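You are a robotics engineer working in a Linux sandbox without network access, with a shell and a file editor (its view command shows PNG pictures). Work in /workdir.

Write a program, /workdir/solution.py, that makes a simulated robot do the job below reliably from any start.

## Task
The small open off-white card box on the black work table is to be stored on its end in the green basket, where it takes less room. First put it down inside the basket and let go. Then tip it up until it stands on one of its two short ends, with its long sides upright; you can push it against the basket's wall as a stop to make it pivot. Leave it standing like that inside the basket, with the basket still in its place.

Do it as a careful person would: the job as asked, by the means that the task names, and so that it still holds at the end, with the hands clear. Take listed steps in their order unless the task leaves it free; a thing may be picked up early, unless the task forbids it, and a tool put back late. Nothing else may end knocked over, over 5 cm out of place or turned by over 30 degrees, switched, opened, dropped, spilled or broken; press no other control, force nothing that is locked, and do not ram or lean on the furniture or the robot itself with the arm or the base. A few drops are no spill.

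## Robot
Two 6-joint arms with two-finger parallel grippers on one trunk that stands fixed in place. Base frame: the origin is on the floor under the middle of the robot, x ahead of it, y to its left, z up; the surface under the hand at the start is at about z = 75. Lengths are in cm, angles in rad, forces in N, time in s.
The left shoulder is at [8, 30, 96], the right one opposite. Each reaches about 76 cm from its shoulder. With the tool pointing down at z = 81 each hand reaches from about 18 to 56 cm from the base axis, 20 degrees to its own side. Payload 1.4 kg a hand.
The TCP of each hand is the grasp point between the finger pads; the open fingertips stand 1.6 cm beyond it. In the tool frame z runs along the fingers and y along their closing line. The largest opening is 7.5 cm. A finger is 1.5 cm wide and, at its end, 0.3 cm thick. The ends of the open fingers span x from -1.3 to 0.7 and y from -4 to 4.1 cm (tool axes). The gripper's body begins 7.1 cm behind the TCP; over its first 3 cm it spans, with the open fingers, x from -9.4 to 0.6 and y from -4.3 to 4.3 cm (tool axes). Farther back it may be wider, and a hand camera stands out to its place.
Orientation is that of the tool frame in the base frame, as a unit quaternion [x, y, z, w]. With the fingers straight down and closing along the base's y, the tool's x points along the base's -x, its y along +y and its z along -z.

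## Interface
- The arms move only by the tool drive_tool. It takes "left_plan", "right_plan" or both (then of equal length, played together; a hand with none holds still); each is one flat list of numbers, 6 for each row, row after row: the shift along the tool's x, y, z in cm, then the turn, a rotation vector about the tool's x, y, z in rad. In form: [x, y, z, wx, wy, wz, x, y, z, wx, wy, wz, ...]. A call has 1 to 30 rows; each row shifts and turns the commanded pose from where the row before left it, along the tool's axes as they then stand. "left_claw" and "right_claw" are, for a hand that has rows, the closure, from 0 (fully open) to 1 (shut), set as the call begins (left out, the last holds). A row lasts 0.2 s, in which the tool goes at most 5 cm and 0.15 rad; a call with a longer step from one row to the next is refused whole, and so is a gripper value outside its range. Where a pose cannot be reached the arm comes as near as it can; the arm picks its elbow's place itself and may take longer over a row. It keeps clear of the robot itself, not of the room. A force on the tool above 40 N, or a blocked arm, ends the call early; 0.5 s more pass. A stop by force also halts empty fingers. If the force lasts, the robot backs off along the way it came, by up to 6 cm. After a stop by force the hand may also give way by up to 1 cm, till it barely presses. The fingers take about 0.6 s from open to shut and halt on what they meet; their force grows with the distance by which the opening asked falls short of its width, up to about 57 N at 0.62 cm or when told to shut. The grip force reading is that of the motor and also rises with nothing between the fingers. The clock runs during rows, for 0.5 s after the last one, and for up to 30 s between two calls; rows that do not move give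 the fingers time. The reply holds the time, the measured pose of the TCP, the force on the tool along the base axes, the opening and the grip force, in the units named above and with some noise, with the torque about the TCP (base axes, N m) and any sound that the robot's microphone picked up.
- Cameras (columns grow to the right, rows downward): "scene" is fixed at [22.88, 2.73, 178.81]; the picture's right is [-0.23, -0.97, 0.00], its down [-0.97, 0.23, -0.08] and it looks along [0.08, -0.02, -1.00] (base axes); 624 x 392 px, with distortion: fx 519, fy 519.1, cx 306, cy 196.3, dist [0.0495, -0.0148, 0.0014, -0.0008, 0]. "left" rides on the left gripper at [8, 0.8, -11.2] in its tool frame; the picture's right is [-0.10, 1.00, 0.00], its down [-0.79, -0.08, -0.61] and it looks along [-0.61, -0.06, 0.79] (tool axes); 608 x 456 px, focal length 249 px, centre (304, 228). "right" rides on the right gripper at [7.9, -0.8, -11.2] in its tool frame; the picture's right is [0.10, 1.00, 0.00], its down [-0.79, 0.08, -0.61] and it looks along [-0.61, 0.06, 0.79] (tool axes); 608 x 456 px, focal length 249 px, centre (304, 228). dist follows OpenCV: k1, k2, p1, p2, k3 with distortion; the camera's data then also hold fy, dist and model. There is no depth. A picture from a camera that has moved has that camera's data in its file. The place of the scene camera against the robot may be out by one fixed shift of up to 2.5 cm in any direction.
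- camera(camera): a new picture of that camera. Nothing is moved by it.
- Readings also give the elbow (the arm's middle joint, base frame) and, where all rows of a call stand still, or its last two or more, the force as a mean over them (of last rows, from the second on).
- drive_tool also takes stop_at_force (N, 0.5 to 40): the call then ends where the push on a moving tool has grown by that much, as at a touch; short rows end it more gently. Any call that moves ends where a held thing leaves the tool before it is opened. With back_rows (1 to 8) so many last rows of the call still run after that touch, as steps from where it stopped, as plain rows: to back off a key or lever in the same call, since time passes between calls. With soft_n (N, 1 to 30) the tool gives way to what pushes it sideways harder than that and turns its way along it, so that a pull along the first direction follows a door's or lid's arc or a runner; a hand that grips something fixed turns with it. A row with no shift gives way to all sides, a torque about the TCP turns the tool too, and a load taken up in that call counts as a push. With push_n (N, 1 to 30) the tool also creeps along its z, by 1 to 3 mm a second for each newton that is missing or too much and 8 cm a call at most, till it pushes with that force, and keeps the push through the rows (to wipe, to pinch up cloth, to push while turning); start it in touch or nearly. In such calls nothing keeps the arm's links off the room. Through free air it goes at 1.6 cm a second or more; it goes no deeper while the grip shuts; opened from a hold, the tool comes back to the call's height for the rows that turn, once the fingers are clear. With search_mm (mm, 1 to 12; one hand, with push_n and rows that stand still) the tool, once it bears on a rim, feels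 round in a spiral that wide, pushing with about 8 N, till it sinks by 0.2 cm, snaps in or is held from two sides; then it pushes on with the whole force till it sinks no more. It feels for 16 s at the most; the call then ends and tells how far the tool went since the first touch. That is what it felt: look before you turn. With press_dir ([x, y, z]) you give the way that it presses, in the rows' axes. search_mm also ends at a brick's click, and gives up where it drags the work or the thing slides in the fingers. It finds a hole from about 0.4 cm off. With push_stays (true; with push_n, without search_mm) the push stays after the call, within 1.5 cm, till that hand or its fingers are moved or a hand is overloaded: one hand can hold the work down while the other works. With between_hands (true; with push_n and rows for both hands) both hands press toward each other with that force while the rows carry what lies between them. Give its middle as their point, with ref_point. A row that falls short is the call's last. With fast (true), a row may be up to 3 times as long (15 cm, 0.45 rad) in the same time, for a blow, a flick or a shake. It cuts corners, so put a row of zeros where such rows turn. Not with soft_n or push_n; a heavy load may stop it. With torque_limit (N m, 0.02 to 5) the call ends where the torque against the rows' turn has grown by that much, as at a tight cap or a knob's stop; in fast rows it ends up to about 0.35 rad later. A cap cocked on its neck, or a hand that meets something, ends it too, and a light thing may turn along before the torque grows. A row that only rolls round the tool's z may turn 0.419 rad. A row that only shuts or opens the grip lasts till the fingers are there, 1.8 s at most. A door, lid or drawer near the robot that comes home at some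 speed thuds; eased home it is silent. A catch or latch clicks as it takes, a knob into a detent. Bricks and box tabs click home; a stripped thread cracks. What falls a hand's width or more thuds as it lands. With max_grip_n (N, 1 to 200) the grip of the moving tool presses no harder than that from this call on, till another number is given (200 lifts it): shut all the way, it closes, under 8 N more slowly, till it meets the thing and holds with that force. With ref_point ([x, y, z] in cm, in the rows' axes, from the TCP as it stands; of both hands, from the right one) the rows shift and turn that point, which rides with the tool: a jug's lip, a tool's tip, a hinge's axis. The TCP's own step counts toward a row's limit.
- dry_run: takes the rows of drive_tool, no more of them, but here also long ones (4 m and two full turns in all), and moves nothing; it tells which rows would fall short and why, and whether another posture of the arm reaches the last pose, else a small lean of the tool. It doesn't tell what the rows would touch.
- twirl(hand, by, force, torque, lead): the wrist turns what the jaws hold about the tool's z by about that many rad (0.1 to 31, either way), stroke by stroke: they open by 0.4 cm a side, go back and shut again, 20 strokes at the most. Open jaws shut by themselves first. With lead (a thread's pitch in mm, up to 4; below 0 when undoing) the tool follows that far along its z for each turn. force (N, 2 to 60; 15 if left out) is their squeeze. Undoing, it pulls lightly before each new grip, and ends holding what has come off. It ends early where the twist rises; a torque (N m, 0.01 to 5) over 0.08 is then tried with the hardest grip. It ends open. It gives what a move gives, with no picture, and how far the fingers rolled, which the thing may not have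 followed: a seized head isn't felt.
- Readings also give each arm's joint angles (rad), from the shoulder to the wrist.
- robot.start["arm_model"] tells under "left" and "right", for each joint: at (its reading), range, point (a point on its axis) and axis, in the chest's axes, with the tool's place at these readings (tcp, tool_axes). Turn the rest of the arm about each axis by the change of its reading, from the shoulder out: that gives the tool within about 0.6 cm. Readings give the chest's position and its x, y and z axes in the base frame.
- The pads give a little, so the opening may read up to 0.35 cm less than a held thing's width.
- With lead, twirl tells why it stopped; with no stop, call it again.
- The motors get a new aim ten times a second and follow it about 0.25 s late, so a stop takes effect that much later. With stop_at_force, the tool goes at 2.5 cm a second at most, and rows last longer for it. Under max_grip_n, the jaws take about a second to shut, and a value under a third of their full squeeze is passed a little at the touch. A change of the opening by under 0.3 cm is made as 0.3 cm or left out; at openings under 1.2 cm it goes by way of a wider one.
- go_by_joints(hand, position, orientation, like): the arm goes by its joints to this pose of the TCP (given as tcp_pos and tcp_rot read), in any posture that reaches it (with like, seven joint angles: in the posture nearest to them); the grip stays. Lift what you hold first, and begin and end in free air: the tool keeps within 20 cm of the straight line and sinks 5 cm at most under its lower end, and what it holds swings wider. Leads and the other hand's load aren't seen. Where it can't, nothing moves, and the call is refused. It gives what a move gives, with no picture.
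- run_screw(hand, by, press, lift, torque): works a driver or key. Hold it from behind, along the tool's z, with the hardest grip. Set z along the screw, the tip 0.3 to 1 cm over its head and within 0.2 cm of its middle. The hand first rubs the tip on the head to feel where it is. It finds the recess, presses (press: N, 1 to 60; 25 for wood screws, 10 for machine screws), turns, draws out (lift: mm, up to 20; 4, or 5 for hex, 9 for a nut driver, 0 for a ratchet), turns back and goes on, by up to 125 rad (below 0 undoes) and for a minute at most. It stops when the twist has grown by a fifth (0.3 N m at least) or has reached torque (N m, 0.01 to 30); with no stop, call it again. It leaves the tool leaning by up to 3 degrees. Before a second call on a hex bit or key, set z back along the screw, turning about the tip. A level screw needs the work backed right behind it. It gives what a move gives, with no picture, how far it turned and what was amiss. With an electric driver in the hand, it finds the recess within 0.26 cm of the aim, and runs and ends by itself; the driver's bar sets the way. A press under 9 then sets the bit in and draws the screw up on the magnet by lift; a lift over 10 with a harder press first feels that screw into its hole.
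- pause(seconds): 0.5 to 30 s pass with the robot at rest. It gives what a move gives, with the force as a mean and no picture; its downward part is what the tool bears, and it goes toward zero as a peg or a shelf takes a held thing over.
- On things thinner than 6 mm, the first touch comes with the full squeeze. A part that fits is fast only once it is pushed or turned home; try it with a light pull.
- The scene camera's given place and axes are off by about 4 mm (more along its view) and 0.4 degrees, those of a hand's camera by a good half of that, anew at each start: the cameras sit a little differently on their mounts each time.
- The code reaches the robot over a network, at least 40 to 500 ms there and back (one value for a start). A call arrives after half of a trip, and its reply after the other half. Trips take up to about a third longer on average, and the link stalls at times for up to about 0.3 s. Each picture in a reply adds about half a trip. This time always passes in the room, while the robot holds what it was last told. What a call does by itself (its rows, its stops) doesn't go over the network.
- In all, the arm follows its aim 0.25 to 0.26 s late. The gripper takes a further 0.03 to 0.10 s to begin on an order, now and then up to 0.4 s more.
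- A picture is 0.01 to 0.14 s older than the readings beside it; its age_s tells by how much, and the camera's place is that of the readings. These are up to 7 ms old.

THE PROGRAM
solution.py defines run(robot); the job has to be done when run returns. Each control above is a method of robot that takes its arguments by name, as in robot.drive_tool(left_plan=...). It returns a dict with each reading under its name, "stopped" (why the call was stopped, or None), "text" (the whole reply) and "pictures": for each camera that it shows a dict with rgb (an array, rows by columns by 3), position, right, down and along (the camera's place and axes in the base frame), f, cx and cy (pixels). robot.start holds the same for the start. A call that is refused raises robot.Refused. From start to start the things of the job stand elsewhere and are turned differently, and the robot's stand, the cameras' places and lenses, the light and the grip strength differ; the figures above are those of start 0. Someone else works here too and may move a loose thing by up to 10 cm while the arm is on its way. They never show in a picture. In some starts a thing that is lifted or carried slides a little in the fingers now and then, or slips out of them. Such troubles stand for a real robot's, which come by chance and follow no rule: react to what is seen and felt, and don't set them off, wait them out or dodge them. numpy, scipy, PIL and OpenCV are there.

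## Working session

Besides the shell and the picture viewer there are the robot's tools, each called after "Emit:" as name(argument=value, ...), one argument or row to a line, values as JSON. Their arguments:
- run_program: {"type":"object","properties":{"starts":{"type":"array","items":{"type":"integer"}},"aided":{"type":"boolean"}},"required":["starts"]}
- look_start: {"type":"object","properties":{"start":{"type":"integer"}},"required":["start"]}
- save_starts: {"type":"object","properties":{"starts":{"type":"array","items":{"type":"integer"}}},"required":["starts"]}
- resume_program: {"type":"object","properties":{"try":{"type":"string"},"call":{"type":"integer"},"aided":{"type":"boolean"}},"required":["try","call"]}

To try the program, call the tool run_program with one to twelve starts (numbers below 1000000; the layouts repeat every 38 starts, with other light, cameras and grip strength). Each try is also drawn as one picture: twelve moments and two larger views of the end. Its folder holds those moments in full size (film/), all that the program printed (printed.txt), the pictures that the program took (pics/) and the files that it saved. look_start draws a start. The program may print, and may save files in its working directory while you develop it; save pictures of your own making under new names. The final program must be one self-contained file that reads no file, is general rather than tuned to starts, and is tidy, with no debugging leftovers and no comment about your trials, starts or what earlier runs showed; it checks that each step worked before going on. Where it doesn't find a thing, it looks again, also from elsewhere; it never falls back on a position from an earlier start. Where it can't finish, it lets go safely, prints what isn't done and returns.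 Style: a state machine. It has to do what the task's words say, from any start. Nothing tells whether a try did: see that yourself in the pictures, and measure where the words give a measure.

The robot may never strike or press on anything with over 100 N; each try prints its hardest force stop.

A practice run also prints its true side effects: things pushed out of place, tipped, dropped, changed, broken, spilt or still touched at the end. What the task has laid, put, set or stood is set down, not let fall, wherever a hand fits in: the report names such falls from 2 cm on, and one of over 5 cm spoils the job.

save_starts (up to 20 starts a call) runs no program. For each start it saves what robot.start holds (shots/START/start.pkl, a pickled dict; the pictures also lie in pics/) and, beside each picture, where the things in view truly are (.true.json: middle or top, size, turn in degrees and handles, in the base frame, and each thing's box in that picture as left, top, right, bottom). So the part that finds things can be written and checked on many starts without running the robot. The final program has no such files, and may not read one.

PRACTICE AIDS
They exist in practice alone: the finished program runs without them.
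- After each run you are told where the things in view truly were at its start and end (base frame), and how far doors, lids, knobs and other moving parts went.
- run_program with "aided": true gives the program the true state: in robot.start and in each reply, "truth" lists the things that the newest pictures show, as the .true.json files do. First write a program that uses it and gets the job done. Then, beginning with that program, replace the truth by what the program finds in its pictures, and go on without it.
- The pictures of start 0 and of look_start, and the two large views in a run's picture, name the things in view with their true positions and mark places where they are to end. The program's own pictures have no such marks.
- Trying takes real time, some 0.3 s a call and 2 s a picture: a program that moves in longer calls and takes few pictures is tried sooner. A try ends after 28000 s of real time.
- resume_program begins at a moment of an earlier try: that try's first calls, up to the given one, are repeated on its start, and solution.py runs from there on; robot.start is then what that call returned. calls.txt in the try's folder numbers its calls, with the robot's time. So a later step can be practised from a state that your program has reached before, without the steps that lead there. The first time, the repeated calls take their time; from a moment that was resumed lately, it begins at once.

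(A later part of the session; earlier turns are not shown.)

View /tmp/a.png

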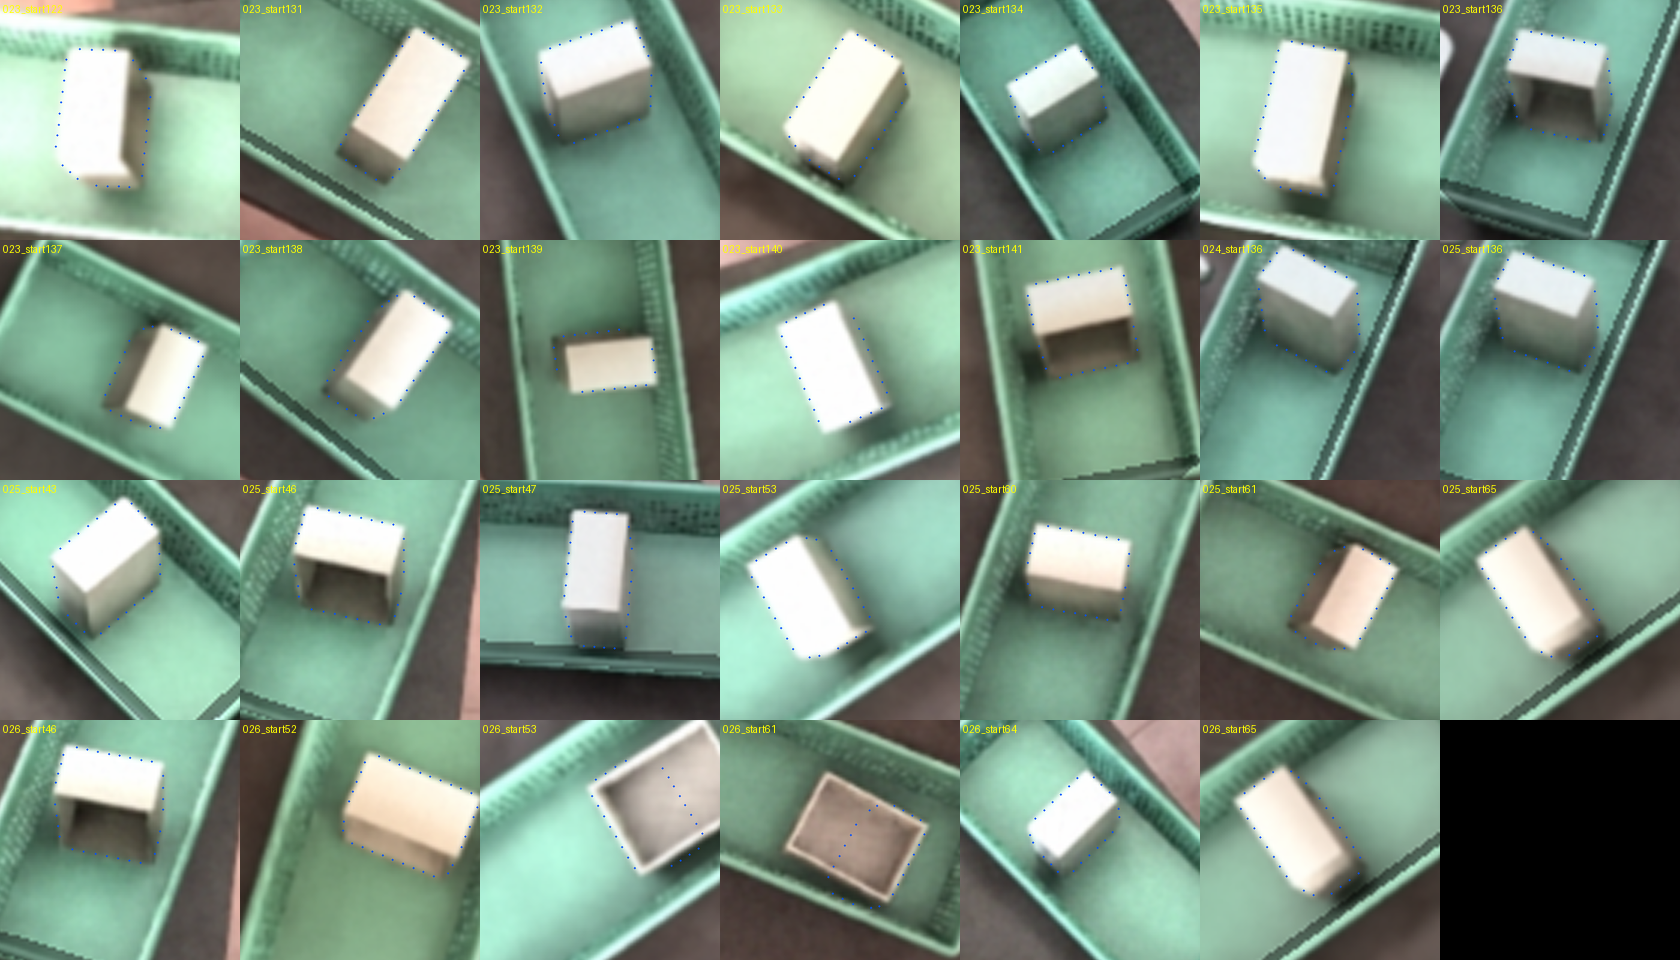

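```bash
cd /workdir; ls; wc -l src/*; cat build.sh; cat src/a_base.py
```

```text
build.sh
dev
pics
runs
shots
solution.py
src
start0
tab.py
  315 src/a_base.py
  237 src/b_vision.py
  131 src/c_plan.py
  327 src/d_job.py
   65 src/z_debug.py
 1075 total
#!/bin/bash
cd /workdir
if [ "$1" = final ]; then cat src/[a-d]_*.py > solution.py; else cat src/[a-d]_*.py src/z_debug.py > solution.py; fi
python3 -c "import ast;ast.parse(open('solution.py').read())"
"""Stores the open card box on its end in the green basket.

One hand pinches a wall of the box, sets it down in the basket and lets go. Then a fingertip bears on
the rim of one of its short ends and rolls it over that end's lower edge until it stands.
Lengths are in cm and angles in rad; a pose is a 4 x 4 matrix, or an array of them.
"""
from collections import namedtuple
from itertools import product

import cv2
import numpy as np
from scipy.ndimage import gaussian_filter1d, minimum_filter1d
from scipy.spatial.transform import Rotation

TABLE_Z = 75.0
BOX_W, BOX_L, BOX_H, CARD = 6.5, 8.5, 3.5, 0.28
BASKET_W, BASKET_L, BASKET_H, RIM = 13.2, 28.8, 6.0, 0.42
FLOOR_W, FLOOR_L, FLOOR_H = 9.5, 25.0, 0.4

FULL_OPENING, PINCH_OPENING, NARROW_OPENING, EMPTY_OPENING = 7.5, 3.8, 1.5, 0.1
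FINGERTIP = np.array([-0.3, 0.0, 1.6])
GRIP_FORCE = 14.0
HOVER, CLEAR_Z = 9.0, TABLE_Z + 11.5
MOST_LAG = 5.0

UP, FLAT = np.array([0.0, 0.0, 1.0]), np.array([1.0, 1.0, 0.0])
DOWNWARD = np.diag([-1.0, 1.0, -1.0])


# ---------------------------------------------------------------- geometry

def norm(vectors):
    return np.linalg.norm(vectors, axis=-1)


def unit(vectors):
    return np.asarray(vectors, float) / norm(vectors)[..., None]


def turn(vectors):
    vectors = np.array(vectors, float)
    return Rotation.from_rotvec(vectors.reshape(-1, 3)).as_matrix().reshape(vectors.shape + (3,))


def rotation_vector(R):
    return Rotation.from_matrix(R.reshape(-1, 3, 3)).as_rotvec().reshape(R.shape[:-1])


def pose(position=(0, 0, 0), rotation=np.eye(3)):
    T = np.zeros(np.broadcast_shapes(np.shape(position)[:-1], np.shape(rotation)[:-2]) + (4, 4))
    T[..., :3, :3], T[..., :3, 3], T[..., 3, 3] = rotation, position, 1
    return T


def flat_pose(x=0.0, y=0.0, z=0.0, yaw=0.0):
    return pose((x, y, z), turn((0, 0, yaw)))


def tilted(about_x=0.0, about_y=0.0):
    return pose(rotation=turn((about_x, 0, 0)) @ turn((0, about_y, 0)))


def raised(T, height):
    return pose(UP * height) @ T


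def inverse(T):
    return np.linalg.inv(T)


def apply(T, points):
    shift = T[:3, 3] if T.ndim == 2 else T[..., None, :3, 3]
    return np.asarray(points, float) @ T[..., :3, :3].swapaxes(-1, -2) + shift


def wrap(angle, period=2 * np.pi):
    return (angle + period / 2) % period - period / 2


def yaw_of(T):
    return np.arctan2(T[1, 0], T[0, 0])


def signed_angle(a, b, axis):
    return np.arctan2(np.cross(a, b) @ axis, np.sum(a * b, axis=-1) - (a @ axis) * (b @ axis))


def agree(A, B, distance, angle):
    """Whether two flat poses of a thing that looks the same after a half turn are that close."""
    return norm(A[:2, 3] - B[:2, 3]) < distance and abs(wrap(yaw_of(A) - yaw_of(B), np.pi)) < angle


def rectangle(width, length, z):
    return np.array([(x * width / 2, y * length / 2, z) for x, y in ((1, 1), (-1, 1), (-1, -1), (1, -1))])


def hand_balls(opening):
    """Balls (x, y, z, radius) that stand for the fingers, the body and the camera, in the tool frame."""
    balls = [(x, side * (opening / 2 + radius), z, radius) for side in (-1, 1)
             for z, back, radius in ((1.4, -0.9, 0.2), (0.2, -1.5, 0.35), (-1.2, -2.4, 0.55),
                                     (-3.0, -3.6, 0.85), (-5.2, -5.2, 1.2))
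             for x in (0.5 - radius, back)]
    balls += [(x, y, -8.6, 1.7) for x in (-8.0, -4.4, -0.8) for y in (-2.9, 0.0, 2.9)]
    balls += [(-4.3, 0, -12.5, 3.8), (-4.3, 0, -17.0, 4.6), (3.0, 0, -11.5, 1.4), (5.5, 0, -11.5, 1.4),
              (8.5, 0, -11.8, 2.4)]
    return np.array(balls)


# ---------------------------------------------------------------- arms

class Kinematics:
    """Closed-form inverse of an arm: base yaw, three parallel pitch joints, wrist yaw and roll."""

    def __init__(self, model, chest):
        real = norm(model["axis"]) > 0.5
        self.at, self.range = np.array(model["at"])[real], np.array(model["range"])[real]
        self.point = p = apply(chest, np.array(model["point"])[real])
        self.axis = a = unit(np.array(model["axis"])[real] @ chest[:3, :3].T)
        axes = Rotation.from_matrix(np.array(model["tool_axes"]).T).as_matrix()
        self.tool = chest @ pose(model["tcp"], axes)
        self.wrist = p[5] + a[5] * ((p[4] - p[5]) @ a[5])
        self.upper, self.fore = norm(p[2] - p[1]), norm(p[3] - p[2])

    def solve(self, T):
        """Room left to the arm's nearest limit (below 0: out of reach); its elbow, wrist and wrist motor."""
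        p, a = self.point, self.axis

        def about(joint, angle):
            return turn(angle[..., None] * a[joint])

        def rotate(R, vectors):
            return (R @ vectors[..., None])[..., 0]

        change = T @ inverse(self.tool)
        wrist = rotate(change[..., :3, :3], self.wrist) + change[..., :3, 3] - p[0]
        bearing = signed_angle(np.cross(a[1], UP), wrist, a[0])
        back = about(0, -bearing)
        change = back @ change[..., :3, :3]
        roll_axis = rotate(change, a[5])
        straight = unit(np.cross(a[1], a[4]))
        straight *= np.sign(straight @ a[5])
        side = np.cross(a[4], straight)
        pitch = signed_angle(straight, roll_axis, a[1])
        sway = np.arcsin(np.clip(roll_axis @ side, -1, 1)) - np.arcsin(a[5] @ side)
        rolled = (about(1, pitch) @ about(4, sway)).swapaxes(-1, -2) @ change
        roll = signed_angle(side, rotate(rolled, side), a[5])
        span = p[0] + rotate(back, wrist) + rotate(about(1, pitch), p[3] - self.wrist) - p[1]
        length = norm(span)
        cosine = (length ** 2 + self.upper ** 2 - self.fore ** 2) / (2 * length * self.upper)
        upper = rotate(about(1, -np.arccos(np.clip(cosine, -1, 1))), unit(span) * self.upper)
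        lift = signed_angle(p[2] - p[1], upper, a[1])
        bend = signed_angle(p[3] - p[2], span - upper, a[1])
        joints = self.at + wrap(np.stack([bearing, lift, bend - lift, pitch - bend, sway, roll], axis=-1))
        joints[..., 5] = wrap(joints[..., 5])
        room = np.minimum(joints - self.range[:, 0], self.range[:, 1] - joints).min(axis=-1)
        room = np.minimum(room, 5.0 * (0.99 - length / (self.upper + self.fore)))
        motor = span + rotate(about(1, pitch), p[4] + 0.6 * (p[4] - self.wrist) - p[3])
        return room, [p[0] + rotate(about(0, bearing), p[1] - p[0] + v) for v in (upper, span, motor)]

    def room(self, T):
        return self.solve(T)[0]

    def balls(self, T, opening):
        """Centres and radii of balls that stand for the whole arm with its tool at T."""
        elbow, wrist, motor = self.solve(T)[1]
        hand = hand_balls(opening)
        links = [motor] + [elbow + f * (wrist - elbow) for f in np.linspace(0, 1, 6)]
        links += [elbow + f * (self.point[1] - elbow) for f in np.linspace(0.2, 1, 5)]
        centres = np.concatenate([apply(T, hand[:, :3]), np.stack(links, axis=-2)], axis=-2)
        return centres, np.r_[hand[:, 3], np.full(len(links), 4.5)]

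    def bearing(self, position):
        return np.arctan2(position[1] - self.point[0, 1], position[0] - self.point[0, 0])

    def sweep(self, start, end, shares):
        """Poses between two others, round the shoulder and without winding up the wrist."""
        ends = []
        for T in (start, end):
            bearing = self.bearing(T[:3, 3])
            twist = rotation_vector(turn(-UP * bearing) @ T[:3, :3] @ DOWNWARD.T)
            ends.append(np.r_[bearing, norm(T[:2, 3] - self.point[0, :2]), T[2, 3], twist])
        v = ends[0] + shares[:, None] * (ends[1] - ends[0])
        x, y = self.point[0, :2, None] + v[:, 1] * np.array([np.cos(v[:, 0]), np.sin(v[:, 0])])
        return pose(np.column_stack([x, y, v[:, 2]]), turn(v[:, :1] * UP) @ turn(v[:, 3:]) @ DOWNWARD)


class Setback(Exception):
    """A step did not work as it should; the job goes on from a fresh look."""


class Arm:
    """One arm. Its moves take true poses and allow for the error that its camera has shown."""

    def __init__(self, robot, name):
        self.robot, self.name = robot, name
        start = robot.start
        chest = pose(start["chest position"], np.array(start["chest axes"]).T)
        self.kinematics = Kinematics(start["arm_model"][name], chest)
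        self.take(start)
        self.aim = self.read
        self.error = np.zeros(3)
        self.held = self.partner = None
        shoulder = self.kinematics.point[0]
        self.side = np.sign(shoulder[1])
        self.home = flat_pose(*shoulder[:2], TABLE_Z + 26, 0.75 * self.side) @ pose((24, 0, 0), DOWNWARD)

    def take(self, reply):
        self.read = pose(reply[self.name + "_tcp_pos"], Rotation.from_quat(reply[self.name + "_tcp_rot"]).as_matrix())
        self.opening = reply[self.name + "_opening"]

    @property
    def tool(self):
        return pose(self.read[:3, 3] + UP * self.error[2], turn(self.error * FLAT) @ self.read[:3, :3])

    @property
    def lag(self):
        return self.read[:3, 3] - self.aim[:3, 3]

    def as_read(self, T):
        return pose(T[:3, 3] - UP * self.error[2], turn(-self.error * FLAT) @ T[:3, :3])

    def drive(self, aims, opening=None):
        for first in range(0, len(aims), 30):
            part = aims[first:first + 30]
            steps = inverse(np.concatenate([self.aim[None], part[:-1]])) @ part
            rows = np.column_stack([steps[:, :3, 3], rotation_vector(steps[:, :3, :3])])
            call = {self.name + "_plan": rows.ravel().tolist(), "max_grip_n": GRIP_FORCE}
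            if opening is not None:
                call[self.name + "_claw"] = 1 - opening / FULL_OPENING
            reply = self.robot.drive_tool(**call)
            self.take(reply)
            self.partner.take(reply)
            self.aim = part[-1]
            if reply["stopped"] or norm(self.lag) > MOST_LAG:
                self.aim = self.read
                raise Setback(f"the {self.name} arm was stopped: {reply['stopped'] or 'it fell short'}")

    def line(self, aim, step):
        shift = aim[:3, 3] - self.aim[:3, 3]
        twist = rotation_vector(self.aim[:3, :3].T @ aim[:3, :3])
        count = int(max(norm(shift) / step, norm(twist) / 0.06)) + 1
        shares = np.arange(1, count + 1)[:, None] / count
        self.drive(pose(self.aim[:3, 3] + shares * shift, self.aim[:3, :3] @ turn(shares * twist)))

    def move(self, T, step=1.0):
        self.line(self.as_read(T), step)

    def shift(self, vector, step=1.0):
        self.line(pose(vector) @ self.aim, step)

    def centre_over(self, T):
        """Goes to T in free air and takes out what the soft joints leave undone sideways."""
        self.move(T)
        for _ in range(2):
            miss = T[:3, 3] - self.tool[:3, 3]
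            if norm(miss) > 3.0:
                raise Setback(f"the {self.name} hand did not get to its place")
            if norm(miss[:2]) > 0.25:
                self.shift(miss * FLAT)

    def descend(self, T):
        """Goes down to about T and in line with it; returns the lag that friction gives a free descent."""
        self.shift(T[:3, 3] - self.tool[:3, 3], step=0.7)
        free_lag = self.lag[2]
        if free_lag > 2.0:
            raise Setback(f"the {self.name} hand met something on its way down")
        self.shift((T[:3, 3] - self.tool[:3, 3]) * FLAT - 0.3 * UP)
        return np.clip(max(free_lag, self.lag[2]), 0.2, 1.1)

    def lower(self, T):
        """Goes down to T, which should be free to reach."""
        self.shift(T[:3, 3] - self.tool[:3, 3], step=0.7)
        miss = T[:3, 3] - self.tool[:3, 3]
        if miss[2] < -1.5:
            raise Setback(f"the {self.name} hand met something on its way down")
        if norm(miss) > 0.2:
            self.shift(miss)

    def travel(self, T, opening=None):
        """A long move above everything on the table, eased at both ends."""
        self.error = np.zeros(3)
        fine = self.kinematics.sweep(self.aim, T, np.linspace(0, 1, 41))
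        steps = inverse(fine[:-1]) @ fine[1:]
        pace = 4.0 if self.held is None else 2.5
        count = int(60 * max(norm(steps[:, :3, 3]).max() / pace, norm(rotation_vector(steps[:, :3, :3])).max() / 0.14)) + 1
        shares = np.arange(1, count + 1) / count
        self.drive(self.kinematics.sweep(self.aim, T, shares ** 2 * (3 - 2 * shares)), opening)

    def grip(self, opening):
        self.drive(np.array([self.aim] * 7), opening)

    def check_hold(self):
        if self.opening < EMPTY_OPENING:
            raise Setback("the box is not in the fingers")

    def lift_clear(self):
        """Goes straight up until the fingertips are above everything."""
        if self.aim[2, 3] < CLEAR_Z:
            self.shift(UP * (CLEAR_Z + 0.5 - self.aim[2, 3]))

    def overlook(self, x, y):
        """A pose high over the table from which the hand's camera sees this place."""
        shoulder = self.kinematics.point[0, :2]
        distance = norm(shoulder - (x, y))
        return (flat_pose(*shoulder, TABLE_Z + 19, self.kinematics.bearing((x, y)))
                @ pose((np.clip(distance + 2, 24, 44), 0, 0)) @ tilted(about_y=-np.clip(0.02 * (distance - 34), 0, 0.55))
                @ pose(rotation=DOWNWARD))

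    def parked(self):
        return norm(self.aim[:3, 3] - self.home[:3, 3]) < 1

    def park(self):
        if not self.parked():
            self.lift_clear()
            self.travel(self.home)
```

```bash
cd /workdir; cat src/b_vision.py
```

```text
# ---------------------------------------------------------------- vision

# A shape shows the outline of one of its bodies, each a list of convex parts; the mouth is an inner edge.
Shape = namedtuple("Shape", "size bodies mouth colour")
Fit = namedtuple("Fit", "shape T error knowledge support seen doubt hollow miss")


def rim_points(bend=0.4):
    corners = rectangle(BASKET_W - 2 * (RIM + bend), BASKET_L - 2 * (RIM + bend), 0)
    return np.array([(x + np.sign(x) * (bend + RIM * np.cos(b)) * np.cos(a),
                      y + np.sign(y) * (bend + RIM * np.cos(b)) * np.sin(a), BASKET_H + RIM * (np.sin(b) - 1))
                     for (x, y, _), a, b in product(corners, np.linspace(0, np.pi / 2, 4), np.linspace(-1.6, 2.4, 16))])


def frustum(foot, top, height):
    return np.vstack([rectangle(*top, height), rectangle(*foot, 0)])


def box_shape(length, height, mouth=None):
    """Shaded walls merge with the ground and lit ones with the top, so both outlines are tried."""
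    block = frustum((BOX_W, length), (BOX_W, length), height)
    return Shape((BOX_W, length, height), ([block], [block[:4]]), mouth, "pale")


BASKET_WALLS = frustum((10.3, 25.3), (12.3, 27.6), BASKET_H - RIM)
BASKET = Shape((BASKET_W, BASKET_L, BASKET_H), ([rim_points(), BASKET_WALLS], [rim_points()]), None, "green")
LYING = box_shape(BOX_L, BOX_H, mouth=rectangle(BOX_W - 2 * CARD, BOX_L - 2 * CARD, BOX_H))
STANDING = box_shape(BOX_H, BOX_L)

# Mixes of red, green and blue that fall from a thing to its background.
EDGE_MIXES = {"green": np.array([(-0.6, 1.2, 0.0)]), "pale": np.array([(0.3, 0.4, 0.0), (1.3, -1.0, 0.0)])}


def sample(image, pixels):
    pixels = pixels.astype(np.float32)
    return cv2.remap(image, pixels[..., 0], pixels[..., 1], cv2.INTER_LINEAR, borderValue=0)


def within(corners, pixels):
    """Which pixels lie inside a convex polygon."""
    runs, offsets = corners - np.roll(corners, 1, axis=0), pixels[:, None] - corners
    sides = runs[:, 0] * offsets[..., 1] - runs[:, 1] * offsets[..., 0]
    return np.all(sides >= 0, axis=1) | np.all(sides <= 0, axis=1)


class View:
    """One picture. Its error is the tilt (about x and y) and the rise that the camera's read pose lacks."""

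    def __init__(self, picture, arm=None):
        self.focal = np.array([picture["f"], picture.get("fy", picture["f"])])
        self.centre = np.array([picture["cx"], picture["cy"]]) - 0.5
        rgb = np.asarray(picture["rgb"], np.float32) / 255
        self.valid = np.ones(rgb.shape[:2], np.float32)
        if picture.get("dist") is not None:
            K = np.array([[self.focal[0], 0, self.centre[0]], [0, self.focal[1], self.centre[1]], [0, 0, 1]])
            rgb, self.valid = (cv2.undistort(a, K, np.array(picture["dist"], float)) for a in (rgb, self.valid))
        self.rgb = cv2.GaussianBlur(rgb, (0, 0), 0.6)
        red, green, blue = cv2.split(self.rgb + 0.03)
        greenness = (green - red) / (green + red)
        leafy = np.minimum(greenness, 0.08 + 2 * (green - blue) / (green + blue))
        self.likeness = {"green": 5 * np.clip(leafy, -0.03, 0.17),
                         "pale": np.log(red + green + blue) - 8 * np.clip(greenness - 0.05, 0, 0.13)}
        tinted = np.clip(leafy / 0.04 - 0.5, 0, 1)
        around = cv2.dilate(tinted, np.ones((13, 13), np.uint8))
        glare = around * np.clip((green - 0.85) / 0.1, 0, 1)
        deep_inside = cv2.erode(around, np.ones((27, 27), np.uint8))
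        self.possible = {"green": np.maximum(tinted, glare) * (1 - 0.4 * deep_inside),
                         "pale": np.clip(3.5 - greenness / 0.04, 0, 1)}

        self.camera = pose(picture["position"], np.column_stack([picture[k] for k in ("right", "down", "along")]))
        self.close = arm is not None
        self.hinge = (self.camera if arm is None else arm.read)[:3, 3]
        self.error = np.zeros(3) if arm is None else arm.error
        self.knowledge = np.diag(np.array([0.005, 0.005, 1.5] if arm is None else [0.06, 0.06, 0.6]) ** -2.0)
        if arm is not None:
            self.hide_own_hand(arm)

    def correction(self, error):
        R = turn(error * FLAT)
        return pose(self.hinge - R @ self.hinge + UP * error[2], R)

    def project(self, points, error=None):
        local = apply(inverse(self.correction(self.error if error is None else error) @ self.camera), points)
        return local[..., :2] / np.maximum(local[..., 2:], 0.5) * self.focal + self.centre

    def hide(self, points, margin=4):
        hull = cv2.convexHull(np.clip(self.project(points), -5000, 5000).astype(np.int32))
        cv2.fillConvexPoly(self.valid, hull, 0)
        cv2.polylines(self.valid, [hull], True, 0, 2 * margin)

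    def hide_own_hand(self, arm):
        self.hide(apply(arm.read, list(product((-9.4, 0.9), (-5.0, 5.0), (-6.4, -9.5)))))
        for side in (-1, 1):
            finger = np.array([*product((-1.0, 0.6), (0, 0.3), [FINGERTIP[2]]), *product((-6, 0.7), (0, 2.5), (-5, -7))])
            self.hide(apply(arm.read, (finger + (0, arm.opening / 2, 0)) * (1, side, 1)))
        if arm.held is not None:
            self.hide(apply(arm.read @ arm.held, LYING.bodies[0][0]), margin=10)

    def hide_arm(self, arm):
        centres, radii = arm.kinematics.balls(arm.read, arm.opening)
        depths = apply(inverse(self.camera), centres)[:, 2]
        for pixel, depth, radius in zip(self.project(centres), depths, radii + 1.0):
            if depth > 1.5 * radius:
                cv2.circle(self.valid, (int(pixel[0]), int(pixel[1])), int(self.focal[0] * radius / depth), 0, -1)

    def hide_near_walls(self, basket):
        foot = apply(basket, rectangle(FLOOR_W, FLOOR_L, 0))
        rim = apply(basket, rectangle(BASKET_W - 4 * RIM, BASKET_L - 4 * RIM, BASKET_H - RIM / 2))
        for i in range(4):
            if np.cross(foot[i] - foot[i - 1], rim[i] - foot[i]) @ (self.camera[:3, 3] - foot[i]) > 0:
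                self.hide([foot[i - 1], foot[i], rim[i], rim[i - 1]], margin=1)

    def search(self, shape, centre, radius, yaws):
        """Rough poses of the shape within a radius of a point, the likeliest first."""
        width, length, height = shape.size
        cell, insets, gaps = (0.5, (0.5, 1.0), (0.5, 1.5)) if shape is BASKET else (0.25, (0.15,), (0.75,))
        ticks = np.arange(-int((radius + length / 2 + 2) / cell), (radius + length / 2 + 2) / cell) * cell
        grid = np.dstack(np.meshgrid(ticks, ticks, [0.0]))
        found = []
        for yaw in yaws:
            frame = flat_pose(*centre, yaw)
            pixels = [self.project(apply(frame, grid + UP * z)) for z in (height, 0)]
            top, foot = (sample(self.likeness[shape.colour], p) for p in pixels)
            top_seen, foot_seen = (sample(self.valid, p) > 0.99 for p in pixels)
            outside = np.where(foot_seen, np.minimum(top, foot), top)
            inside = top if shape is BASKET else cv2.dilate(top, np.ones((2, 2), np.uint8))
            sides = []
            for (axis, across, along), sign in product(((1, width, length), (0, length, width)), (-1, 1)):
                run = int(along * 0.4 / cell) * 2 + 1
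                window = (1, run) if axis == 1 else (run, 1)
                steps = weights = 0
                for inset, gap in zip(insets, gaps):
                    near, far = (-sign * int(round(d / cell)) for d in (across / 2 - inset, across / 2 + gap))
                    weight = np.float32(np.roll(top_seen, near, axis) & np.roll(top_seen, far, axis)) / len(gaps)
                    steps += weight * np.clip(np.roll(inside, near, axis) - np.roll(outside, far, axis), -0.5, 1)
                    weights += weight
                sides.append((cv2.blur(steps, window) + 0.045) / (cv2.blur(weights, window) + 0.3))
            score = np.where(norm(grid) <= radius, np.mean(sides, axis=0) + 0.5 * np.min(sides, axis=0), -1)
            for _ in range(2):
                best = np.unravel_index(np.argmax(score), score.shape)
                found.append((score[best], frame @ pose(grid[best])))
                score[norm(grid - grid[best]) < 2.5] = -1
        poses = []
        for score, T in sorted(found, key=lambda f: -f[0]):
            if score > 0.25 and not any(agree(T, other, 2.0, 0.3) for other in poses):
                poses.append(T)
        return poses

    def outline(self, body, mouth, T, error):
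        """Points on the shape's edges, the picture's normals that lead off it, and which are its silhouette."""
        hulls = [part[cv2.convexHull(np.float32(self.project(apply(T, part), error)), returnPoints=False).ravel()]
                 for part in body]
        loops = [(hull, 1) for hull in hulls] + ([] if mouth is None else [(mouth, -1)])
        points, normals, owners = [np.zeros((0, 3))], [np.zeros((0, 2))], []
        for owner, (loop, sense) in enumerate(loops):
            corners = self.project(apply(T, loop), error)
            for i in range(len(loop)):
                run = corners[i] - corners[i - 1]
                count = min(int(norm(run) / 4), 50)
                if count >= 2:
                    normal = unit((run[1], -run[0]))
                    normal *= sense * np.sign(normal @ (corners[i] - corners.mean(axis=0)))
                    points.append(np.linspace(loop[i - 1], loop[i], count + 2)[1:-1])
                    normals.append(np.tile(normal, (count, 1)))
                    owners += [owner] * count
        points, normals, owners = np.vstack(points), np.vstack(normals), np.array(owners, int)
        outer, shown = owners < len(hulls), np.ones(len(points), bool)
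        for owner, hull in enumerate(hulls):
            covered = within(self.project(apply(T, hull), error), self.project(apply(T, points), error))
            shown &= ~(covered & outer & (owners != owner))
        return points[shown], normals[shown], outer[shown]

    def edges(self, shape, pixels, normals, reach):
        """Seeks an edge within reach of each pixel: its offset, its strength and whether it could be seen."""
        blur = max(0.5, reach / 7)
        pitch = blur / 1.5
        offsets = np.arange(-int(reach / pitch) - 5, int(reach / pitch) + 6) * pitch
        lines = pixels[:, None] + offsets[:, None] * normals[:, None]
        mixes = sample(self.rgb, lines) @ EDGE_MIXES[shape.colour].T
        fall = (-4.5 * gaussian_filter1d(mixes, 1.5, axis=1, order=1)).max(axis=2)
        clear = minimum_filter1d(sample(self.valid, lines), 7, axis=1) > 0.99
        fall *= clear * sample(self.possible[shape.colour], lines - (blur + 0.7) * normals[:, None])
        pick = 5 + np.argmax((fall * (1 - 0.5 * (offsets / reach) ** 2))[:, 5:-5], axis=1)
        before, strength, after = (fall[np.arange(len(pick)), pick + i] for i in (-1, 0, 1))
        between = np.clip((before - after) / np.minimum(2 * (before - 2 * strength + after), -1e-6), -1, 1)
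        return offsets[pick] + pitch * between, strength, clear[:, len(offsets) // 2]

    def fit(self, shape, body, T):
        """Moves the shape over its ground, and the camera within its error, until the edges match."""
        error = self.error
        scale = self.focal[0] / norm(T[:3, 3] - self.camera[:3, 3])
        first_spans = (3.5, 3.0, 2.4, 1.8) if shape is BASKET else ()
        for span in first_spans + (1.2, 0.9, 0.6, 0.4, 0.3, 0.2, 0.2):
            reach = max(span * scale, 2.5)
            points, normals, outer = self.outline(body, shape.mouth, T, error)
            if len(points) < 12:
                return None
            pixels = self.project(apply(T, points), error)
            offsets, strength, seen = self.edges(shape, pixels, normals, reach)
            trust = seen * np.clip(strength / 0.08, 0, 1) ** 2 * np.where(outer, 1, 0.3 * (span < 0.5))
            if trust.sum() < 8:
                return None
            nudged = [self.project(apply(T @ flat_pose(d[0], d[1], 0, d[2]), points), error + d[3:])
                      for d in np.eye(6) * 1e-4]
            slopes = np.sum((nudged - pixels) * normals, axis=2).T / 1e-4
            step = np.zeros(6)
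            for width in (0.8, 0.5, 0.35, 0.35):
                weights = trust / (1 + ((offsets - slopes @ step) / (width * reach)) ** 2) ** 2 / (1 + 0.5 * reach) ** 2
                system = slopes.T @ (slopes * weights[:, None]) + np.diag([0.2, 0.2, 5, 0, 0, 0])
                system[3:, 3:] += self.knowledge
                pull = np.r_[0, 0, 0, self.knowledge @ (self.error - error)]
                step = np.linalg.solve(system, slopes.T @ (weights * offsets) + pull)
            T, error = T @ flat_pose(step[0], step[1], 0, step[2]), error + step[3:]
        misses = np.where(strength > 0.025, np.minimum(np.abs(offsets - slopes @ step), 1.3), 1.3)
        matched = seen & (misses < 1.3)
        spread = np.linalg.inv(system)
        return Fit(shape, T, error, np.linalg.inv(spread[3:, 3:]),
                   support=(matched & outer).sum() / max((seen & outer).sum(), 15),
                   seen=(seen & outer).sum() / outer.sum(),
                   doubt=np.sqrt(np.diag(np.linalg.inv(system[:3, :3]))[:2].max()),
                   hollow=(matched & ~outer).sum() / max((seen & ~outer).sum(), 10),
                   miss=misses[seen & outer].sum() / max((seen & outer).sum(), 1))

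    def best_fit(self, shape, guesses, support=0.6, hollow=0.0, doubt=0.3):
        """The best of the fits that begin at the guesses, or None if the picture bears none of them out."""
        fits = [self.fit(shape, body, T) for body in shape.bodies for T in guesses]
        return max((f for f in fits if f and f.support > support and f.seen > 0.25 and f.doubt < doubt
                    and f.hollow >= hollow), key=merit, default=None)

    def accept(self, fit):
        self.error, self.knowledge = fit.error, fit.knowledge


def merit(fit):
    return fit.support + 0.3 * fit.seen + 0.4 * fit.hollow - 0.3 * fit.miss
```

```bash
cd /workdir; cat src/c_plan.py
```

```text
# ---------------------------------------------------------------- planning

Transfer = namedtuple("Transfer", "cost arm grip goal in_basket")
Tipping = namedtuple("Tipping", "cost arm end finger")

# Places (y, z) of the fingertip in the frame of the end on which the box is to stand.
OVER_RIM, ON_RIM = (0.0, BOX_H + 7), (-0.8, BOX_H)
ROLLED, RETREATED, RISEN = (-BOX_H, CARD), (-BOX_H - 3.2, 2.0), (-BOX_H - 3.7, BOX_L + 3.5)


def pinches():
    """Tool poses that pinch a wall of the box, in its frame, and their costs."""
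    poses, costs = [], []
    for wall, flip, tilt, slide in product(range(4), (0, np.pi), np.radians(np.arange(-40, 41, 10)), (0, -0.9)):
        middle = flat_pose(yaw=wall * np.pi / 2) @ flat_pose(y=((BOX_L, BOX_W)[wall % 2] - CARD) / 2, yaw=flip)
        poses.append(middle @ pose((slide, 0, 1.3), DOWNWARD) @ tilted(about_y=tilt) @ pose(-FINGERTIP))
        costs.append((tilt / 0.3) ** 2 + 0.3 * abs(slide) + 0.3 * (wall % 2))
    poses = np.array(poses)
    return poses, costs + tightness(wall_clearance(poses, PINCH_OPENING, BOX_W, BOX_L, BOX_H - 0.2, 0, 0.2), 0.6)


def fingers():
    """Tool poses with the lower fingertip at the origin and the hand's flat side to +y, and their costs."""
    poses, costs = [], []
    for lean, twist in product(np.radians((-20, -10, 10, 20)), np.radians((-20, -10, 0, 10, 20))):
        tip = FINGERTIP + (0, np.sign(lean) * (NARROW_OPENING / 2 + 0.1), 0)
        poses.append(tilted(0.07, lean) @ flat_pose(yaw=twist - np.pi / 2) @ pose(rotation=DOWNWARD) @ pose(-tip))
        costs.append((lean / 0.3) ** 2 + (twist / 0.25) ** 2)
    return np.array(poses), np.array(costs)


def wall_clearance(tools, opening, width, length, height, flare, thickness):
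    """How near the hand comes to the walls of a tray; the tool poses are in the tray's frame."""
    balls = hand_balls(opening)
    x, y, z = np.moveaxis(apply(tools, balls[:, :3]), -1, 0)
    out = np.maximum(np.abs(x) - width / 2, np.abs(y) - length / 2)
    share = np.clip((out * flare + z * height) / (flare ** 2 + height ** 2), 0, 1)
    return (np.hypot(out - share * flare, z - share * height) - balls[:, 3]).min(axis=-1) - thickness


def basket_clearance(basket, tools, opening):
    flare = (BASKET_W - FLOOR_W) / 2 - RIM
    return wall_clearance(inverse(basket) @ tools, opening, FLOOR_W, FLOOR_L, BASKET_H - RIM, flare, RIM)


def tightness(room, wanted):
    """A cost that grows as the room falls short of what is wanted; without any room it is infinite."""
    return np.where(room > 0, 6 * np.clip(1 - room / wanted, 0, 1) ** 2, np.inf)


def stance_cost(arm, tools, opening, basket, hover=HOVER):
    """The cost of coming straight down to these tool poses, by reach and by room."""
    reach = np.minimum(arm.kinematics.room(tools), arm.kinematics.room(raised(tools, hover)))
    body = hand_balls(opening)[-14:]
    over_table = (apply(tools, body[:, :3])[..., 2] - body[:, 3]).min(axis=-1) - TABLE_Z
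    return (tightness(reach - 0.03, 0.3) + tightness(basket_clearance(basket, tools, opening), 1.2)
            + tightness(over_table - 1.5, 3.5))


def end_frame(box, end):
    """Frame at the lower edge of a short end (0 or 1) of the lying box, with y leading into the box."""
    return box @ flat_pose(yaw=end * np.pi) @ flat_pose(y=-BOX_L / 2)


def plan_tipping(arms, basket, box):
    """The best way to tip the box where it lies in the basket, or None."""
    poses, costs = fingers()
    path = pose([(0, y, z) for y, z in (OVER_RIM, ON_RIM, ROLLED, RETREATED, RISEN)])
    options = []
    for arm, end in product(arms, (0, 1)):
        frame = end_frame(box, end)
        foot = apply(inverse(basket) @ frame @ flat_pose(y=-BOX_H / 2), rectangle(BOX_W, BOX_H, 0))
        floor_room = np.min((FLOOR_W / 2, FLOOR_L / 2) - np.abs(foot[:, :2]))
        stance = stance_cost(arm, (frame @ path)[:, None] @ poses, NARROW_OPENING, basket, hover=0).max(axis=0)
        total = costs + stance + tightness(floor_room, 0.6)
        options.append(Tipping(total.min(), arm, end, poses[np.argmin(total)]))
    return cheapest(options)


def cheapest(options):
    return min((o for o in options if o and np.isfinite(o.cost)), key=lambda o: o.cost, default=None)


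def berths(arms, basket):
    """Poses for the box in the basket from which it can be tipped, and their costs."""
    poses, costs = [], []
    for along in (-6, -4, -2, 0, 2, 4, 6):
        tipping = plan_tipping(arms, basket, basket @ flat_pose(0, along, FLOOR_H))
        for flip in (0, np.pi):
            poses.append(basket @ flat_pose(0, along, FLOOR_H, flip))
            costs.append(tipping.cost + 0.1 * abs(along) if tipping else np.inf)
    return np.array(poses), np.array(costs)


def plan_transfer(arms, basket, free_spots, grips, pick_costs):
    """The best next move of the box: into the basket, or first to a free spot where it is better reached."""
    all_grips, grip_costs = pinches()
    goals, goal_costs = berths(arms, basket)

    def into_basket(arm, grips):
        return goal_costs[:, None] + stance_cost(arm, goals[:, None] @ grips, NARROW_OPENING, basket)

    def best(arm, costs, targets, in_basket):
        target, grip = np.unravel_index(np.argmin(costs), costs.shape)
        return Transfer(costs.min(), arm, grips[grip], targets[target], in_basket)

    direct = cheapest(best(arm, pick + into_basket(arm, grips), goals, True) for arm, pick in pick_costs.items())
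    spots = np.array([flat_pose(x, y, TABLE_Z, yaw) for x, y in free_spots for yaw in np.arange(8) * np.pi / 4
                      if np.any(np.abs(apply(inverse(basket), (x, y, 0))[:2]) > (BASKET_W / 2 + 7, BASKET_L / 2 + 7))])
    if not len(spots) or direct and direct.cost < goal_costs.min() + 5:
        return direct

    def on_table(arm, grips):
        return stance_cost(arm, spots[:, None] @ grips, PINCH_OPENING, basket)

    onward = np.min([grip_costs + on_table(arm, all_grips) + into_basket(arm, all_grips).min(axis=0)
                     for arm in arms], axis=(0, 2))
    return cheapest([direct] + [best(arm, 4 + pick + on_table(arm, grips) + onward[:, None], spots, False)
                                for arm, pick in pick_costs.items()])


def plan_pick(arms, basket, box, free_spots):
    grips, costs = pinches()
    return plan_transfer(arms, basket, free_spots, grips,
                         {arm: costs + stance_cost(arm, box @ grips, PINCH_OPENING, basket) for arm in arms})


def plan_put(arms, basket, transfer, free_spots):
    return plan_transfer(arms, basket, free_spots, transfer.grip[None], {transfer.arm: 0.0})
```

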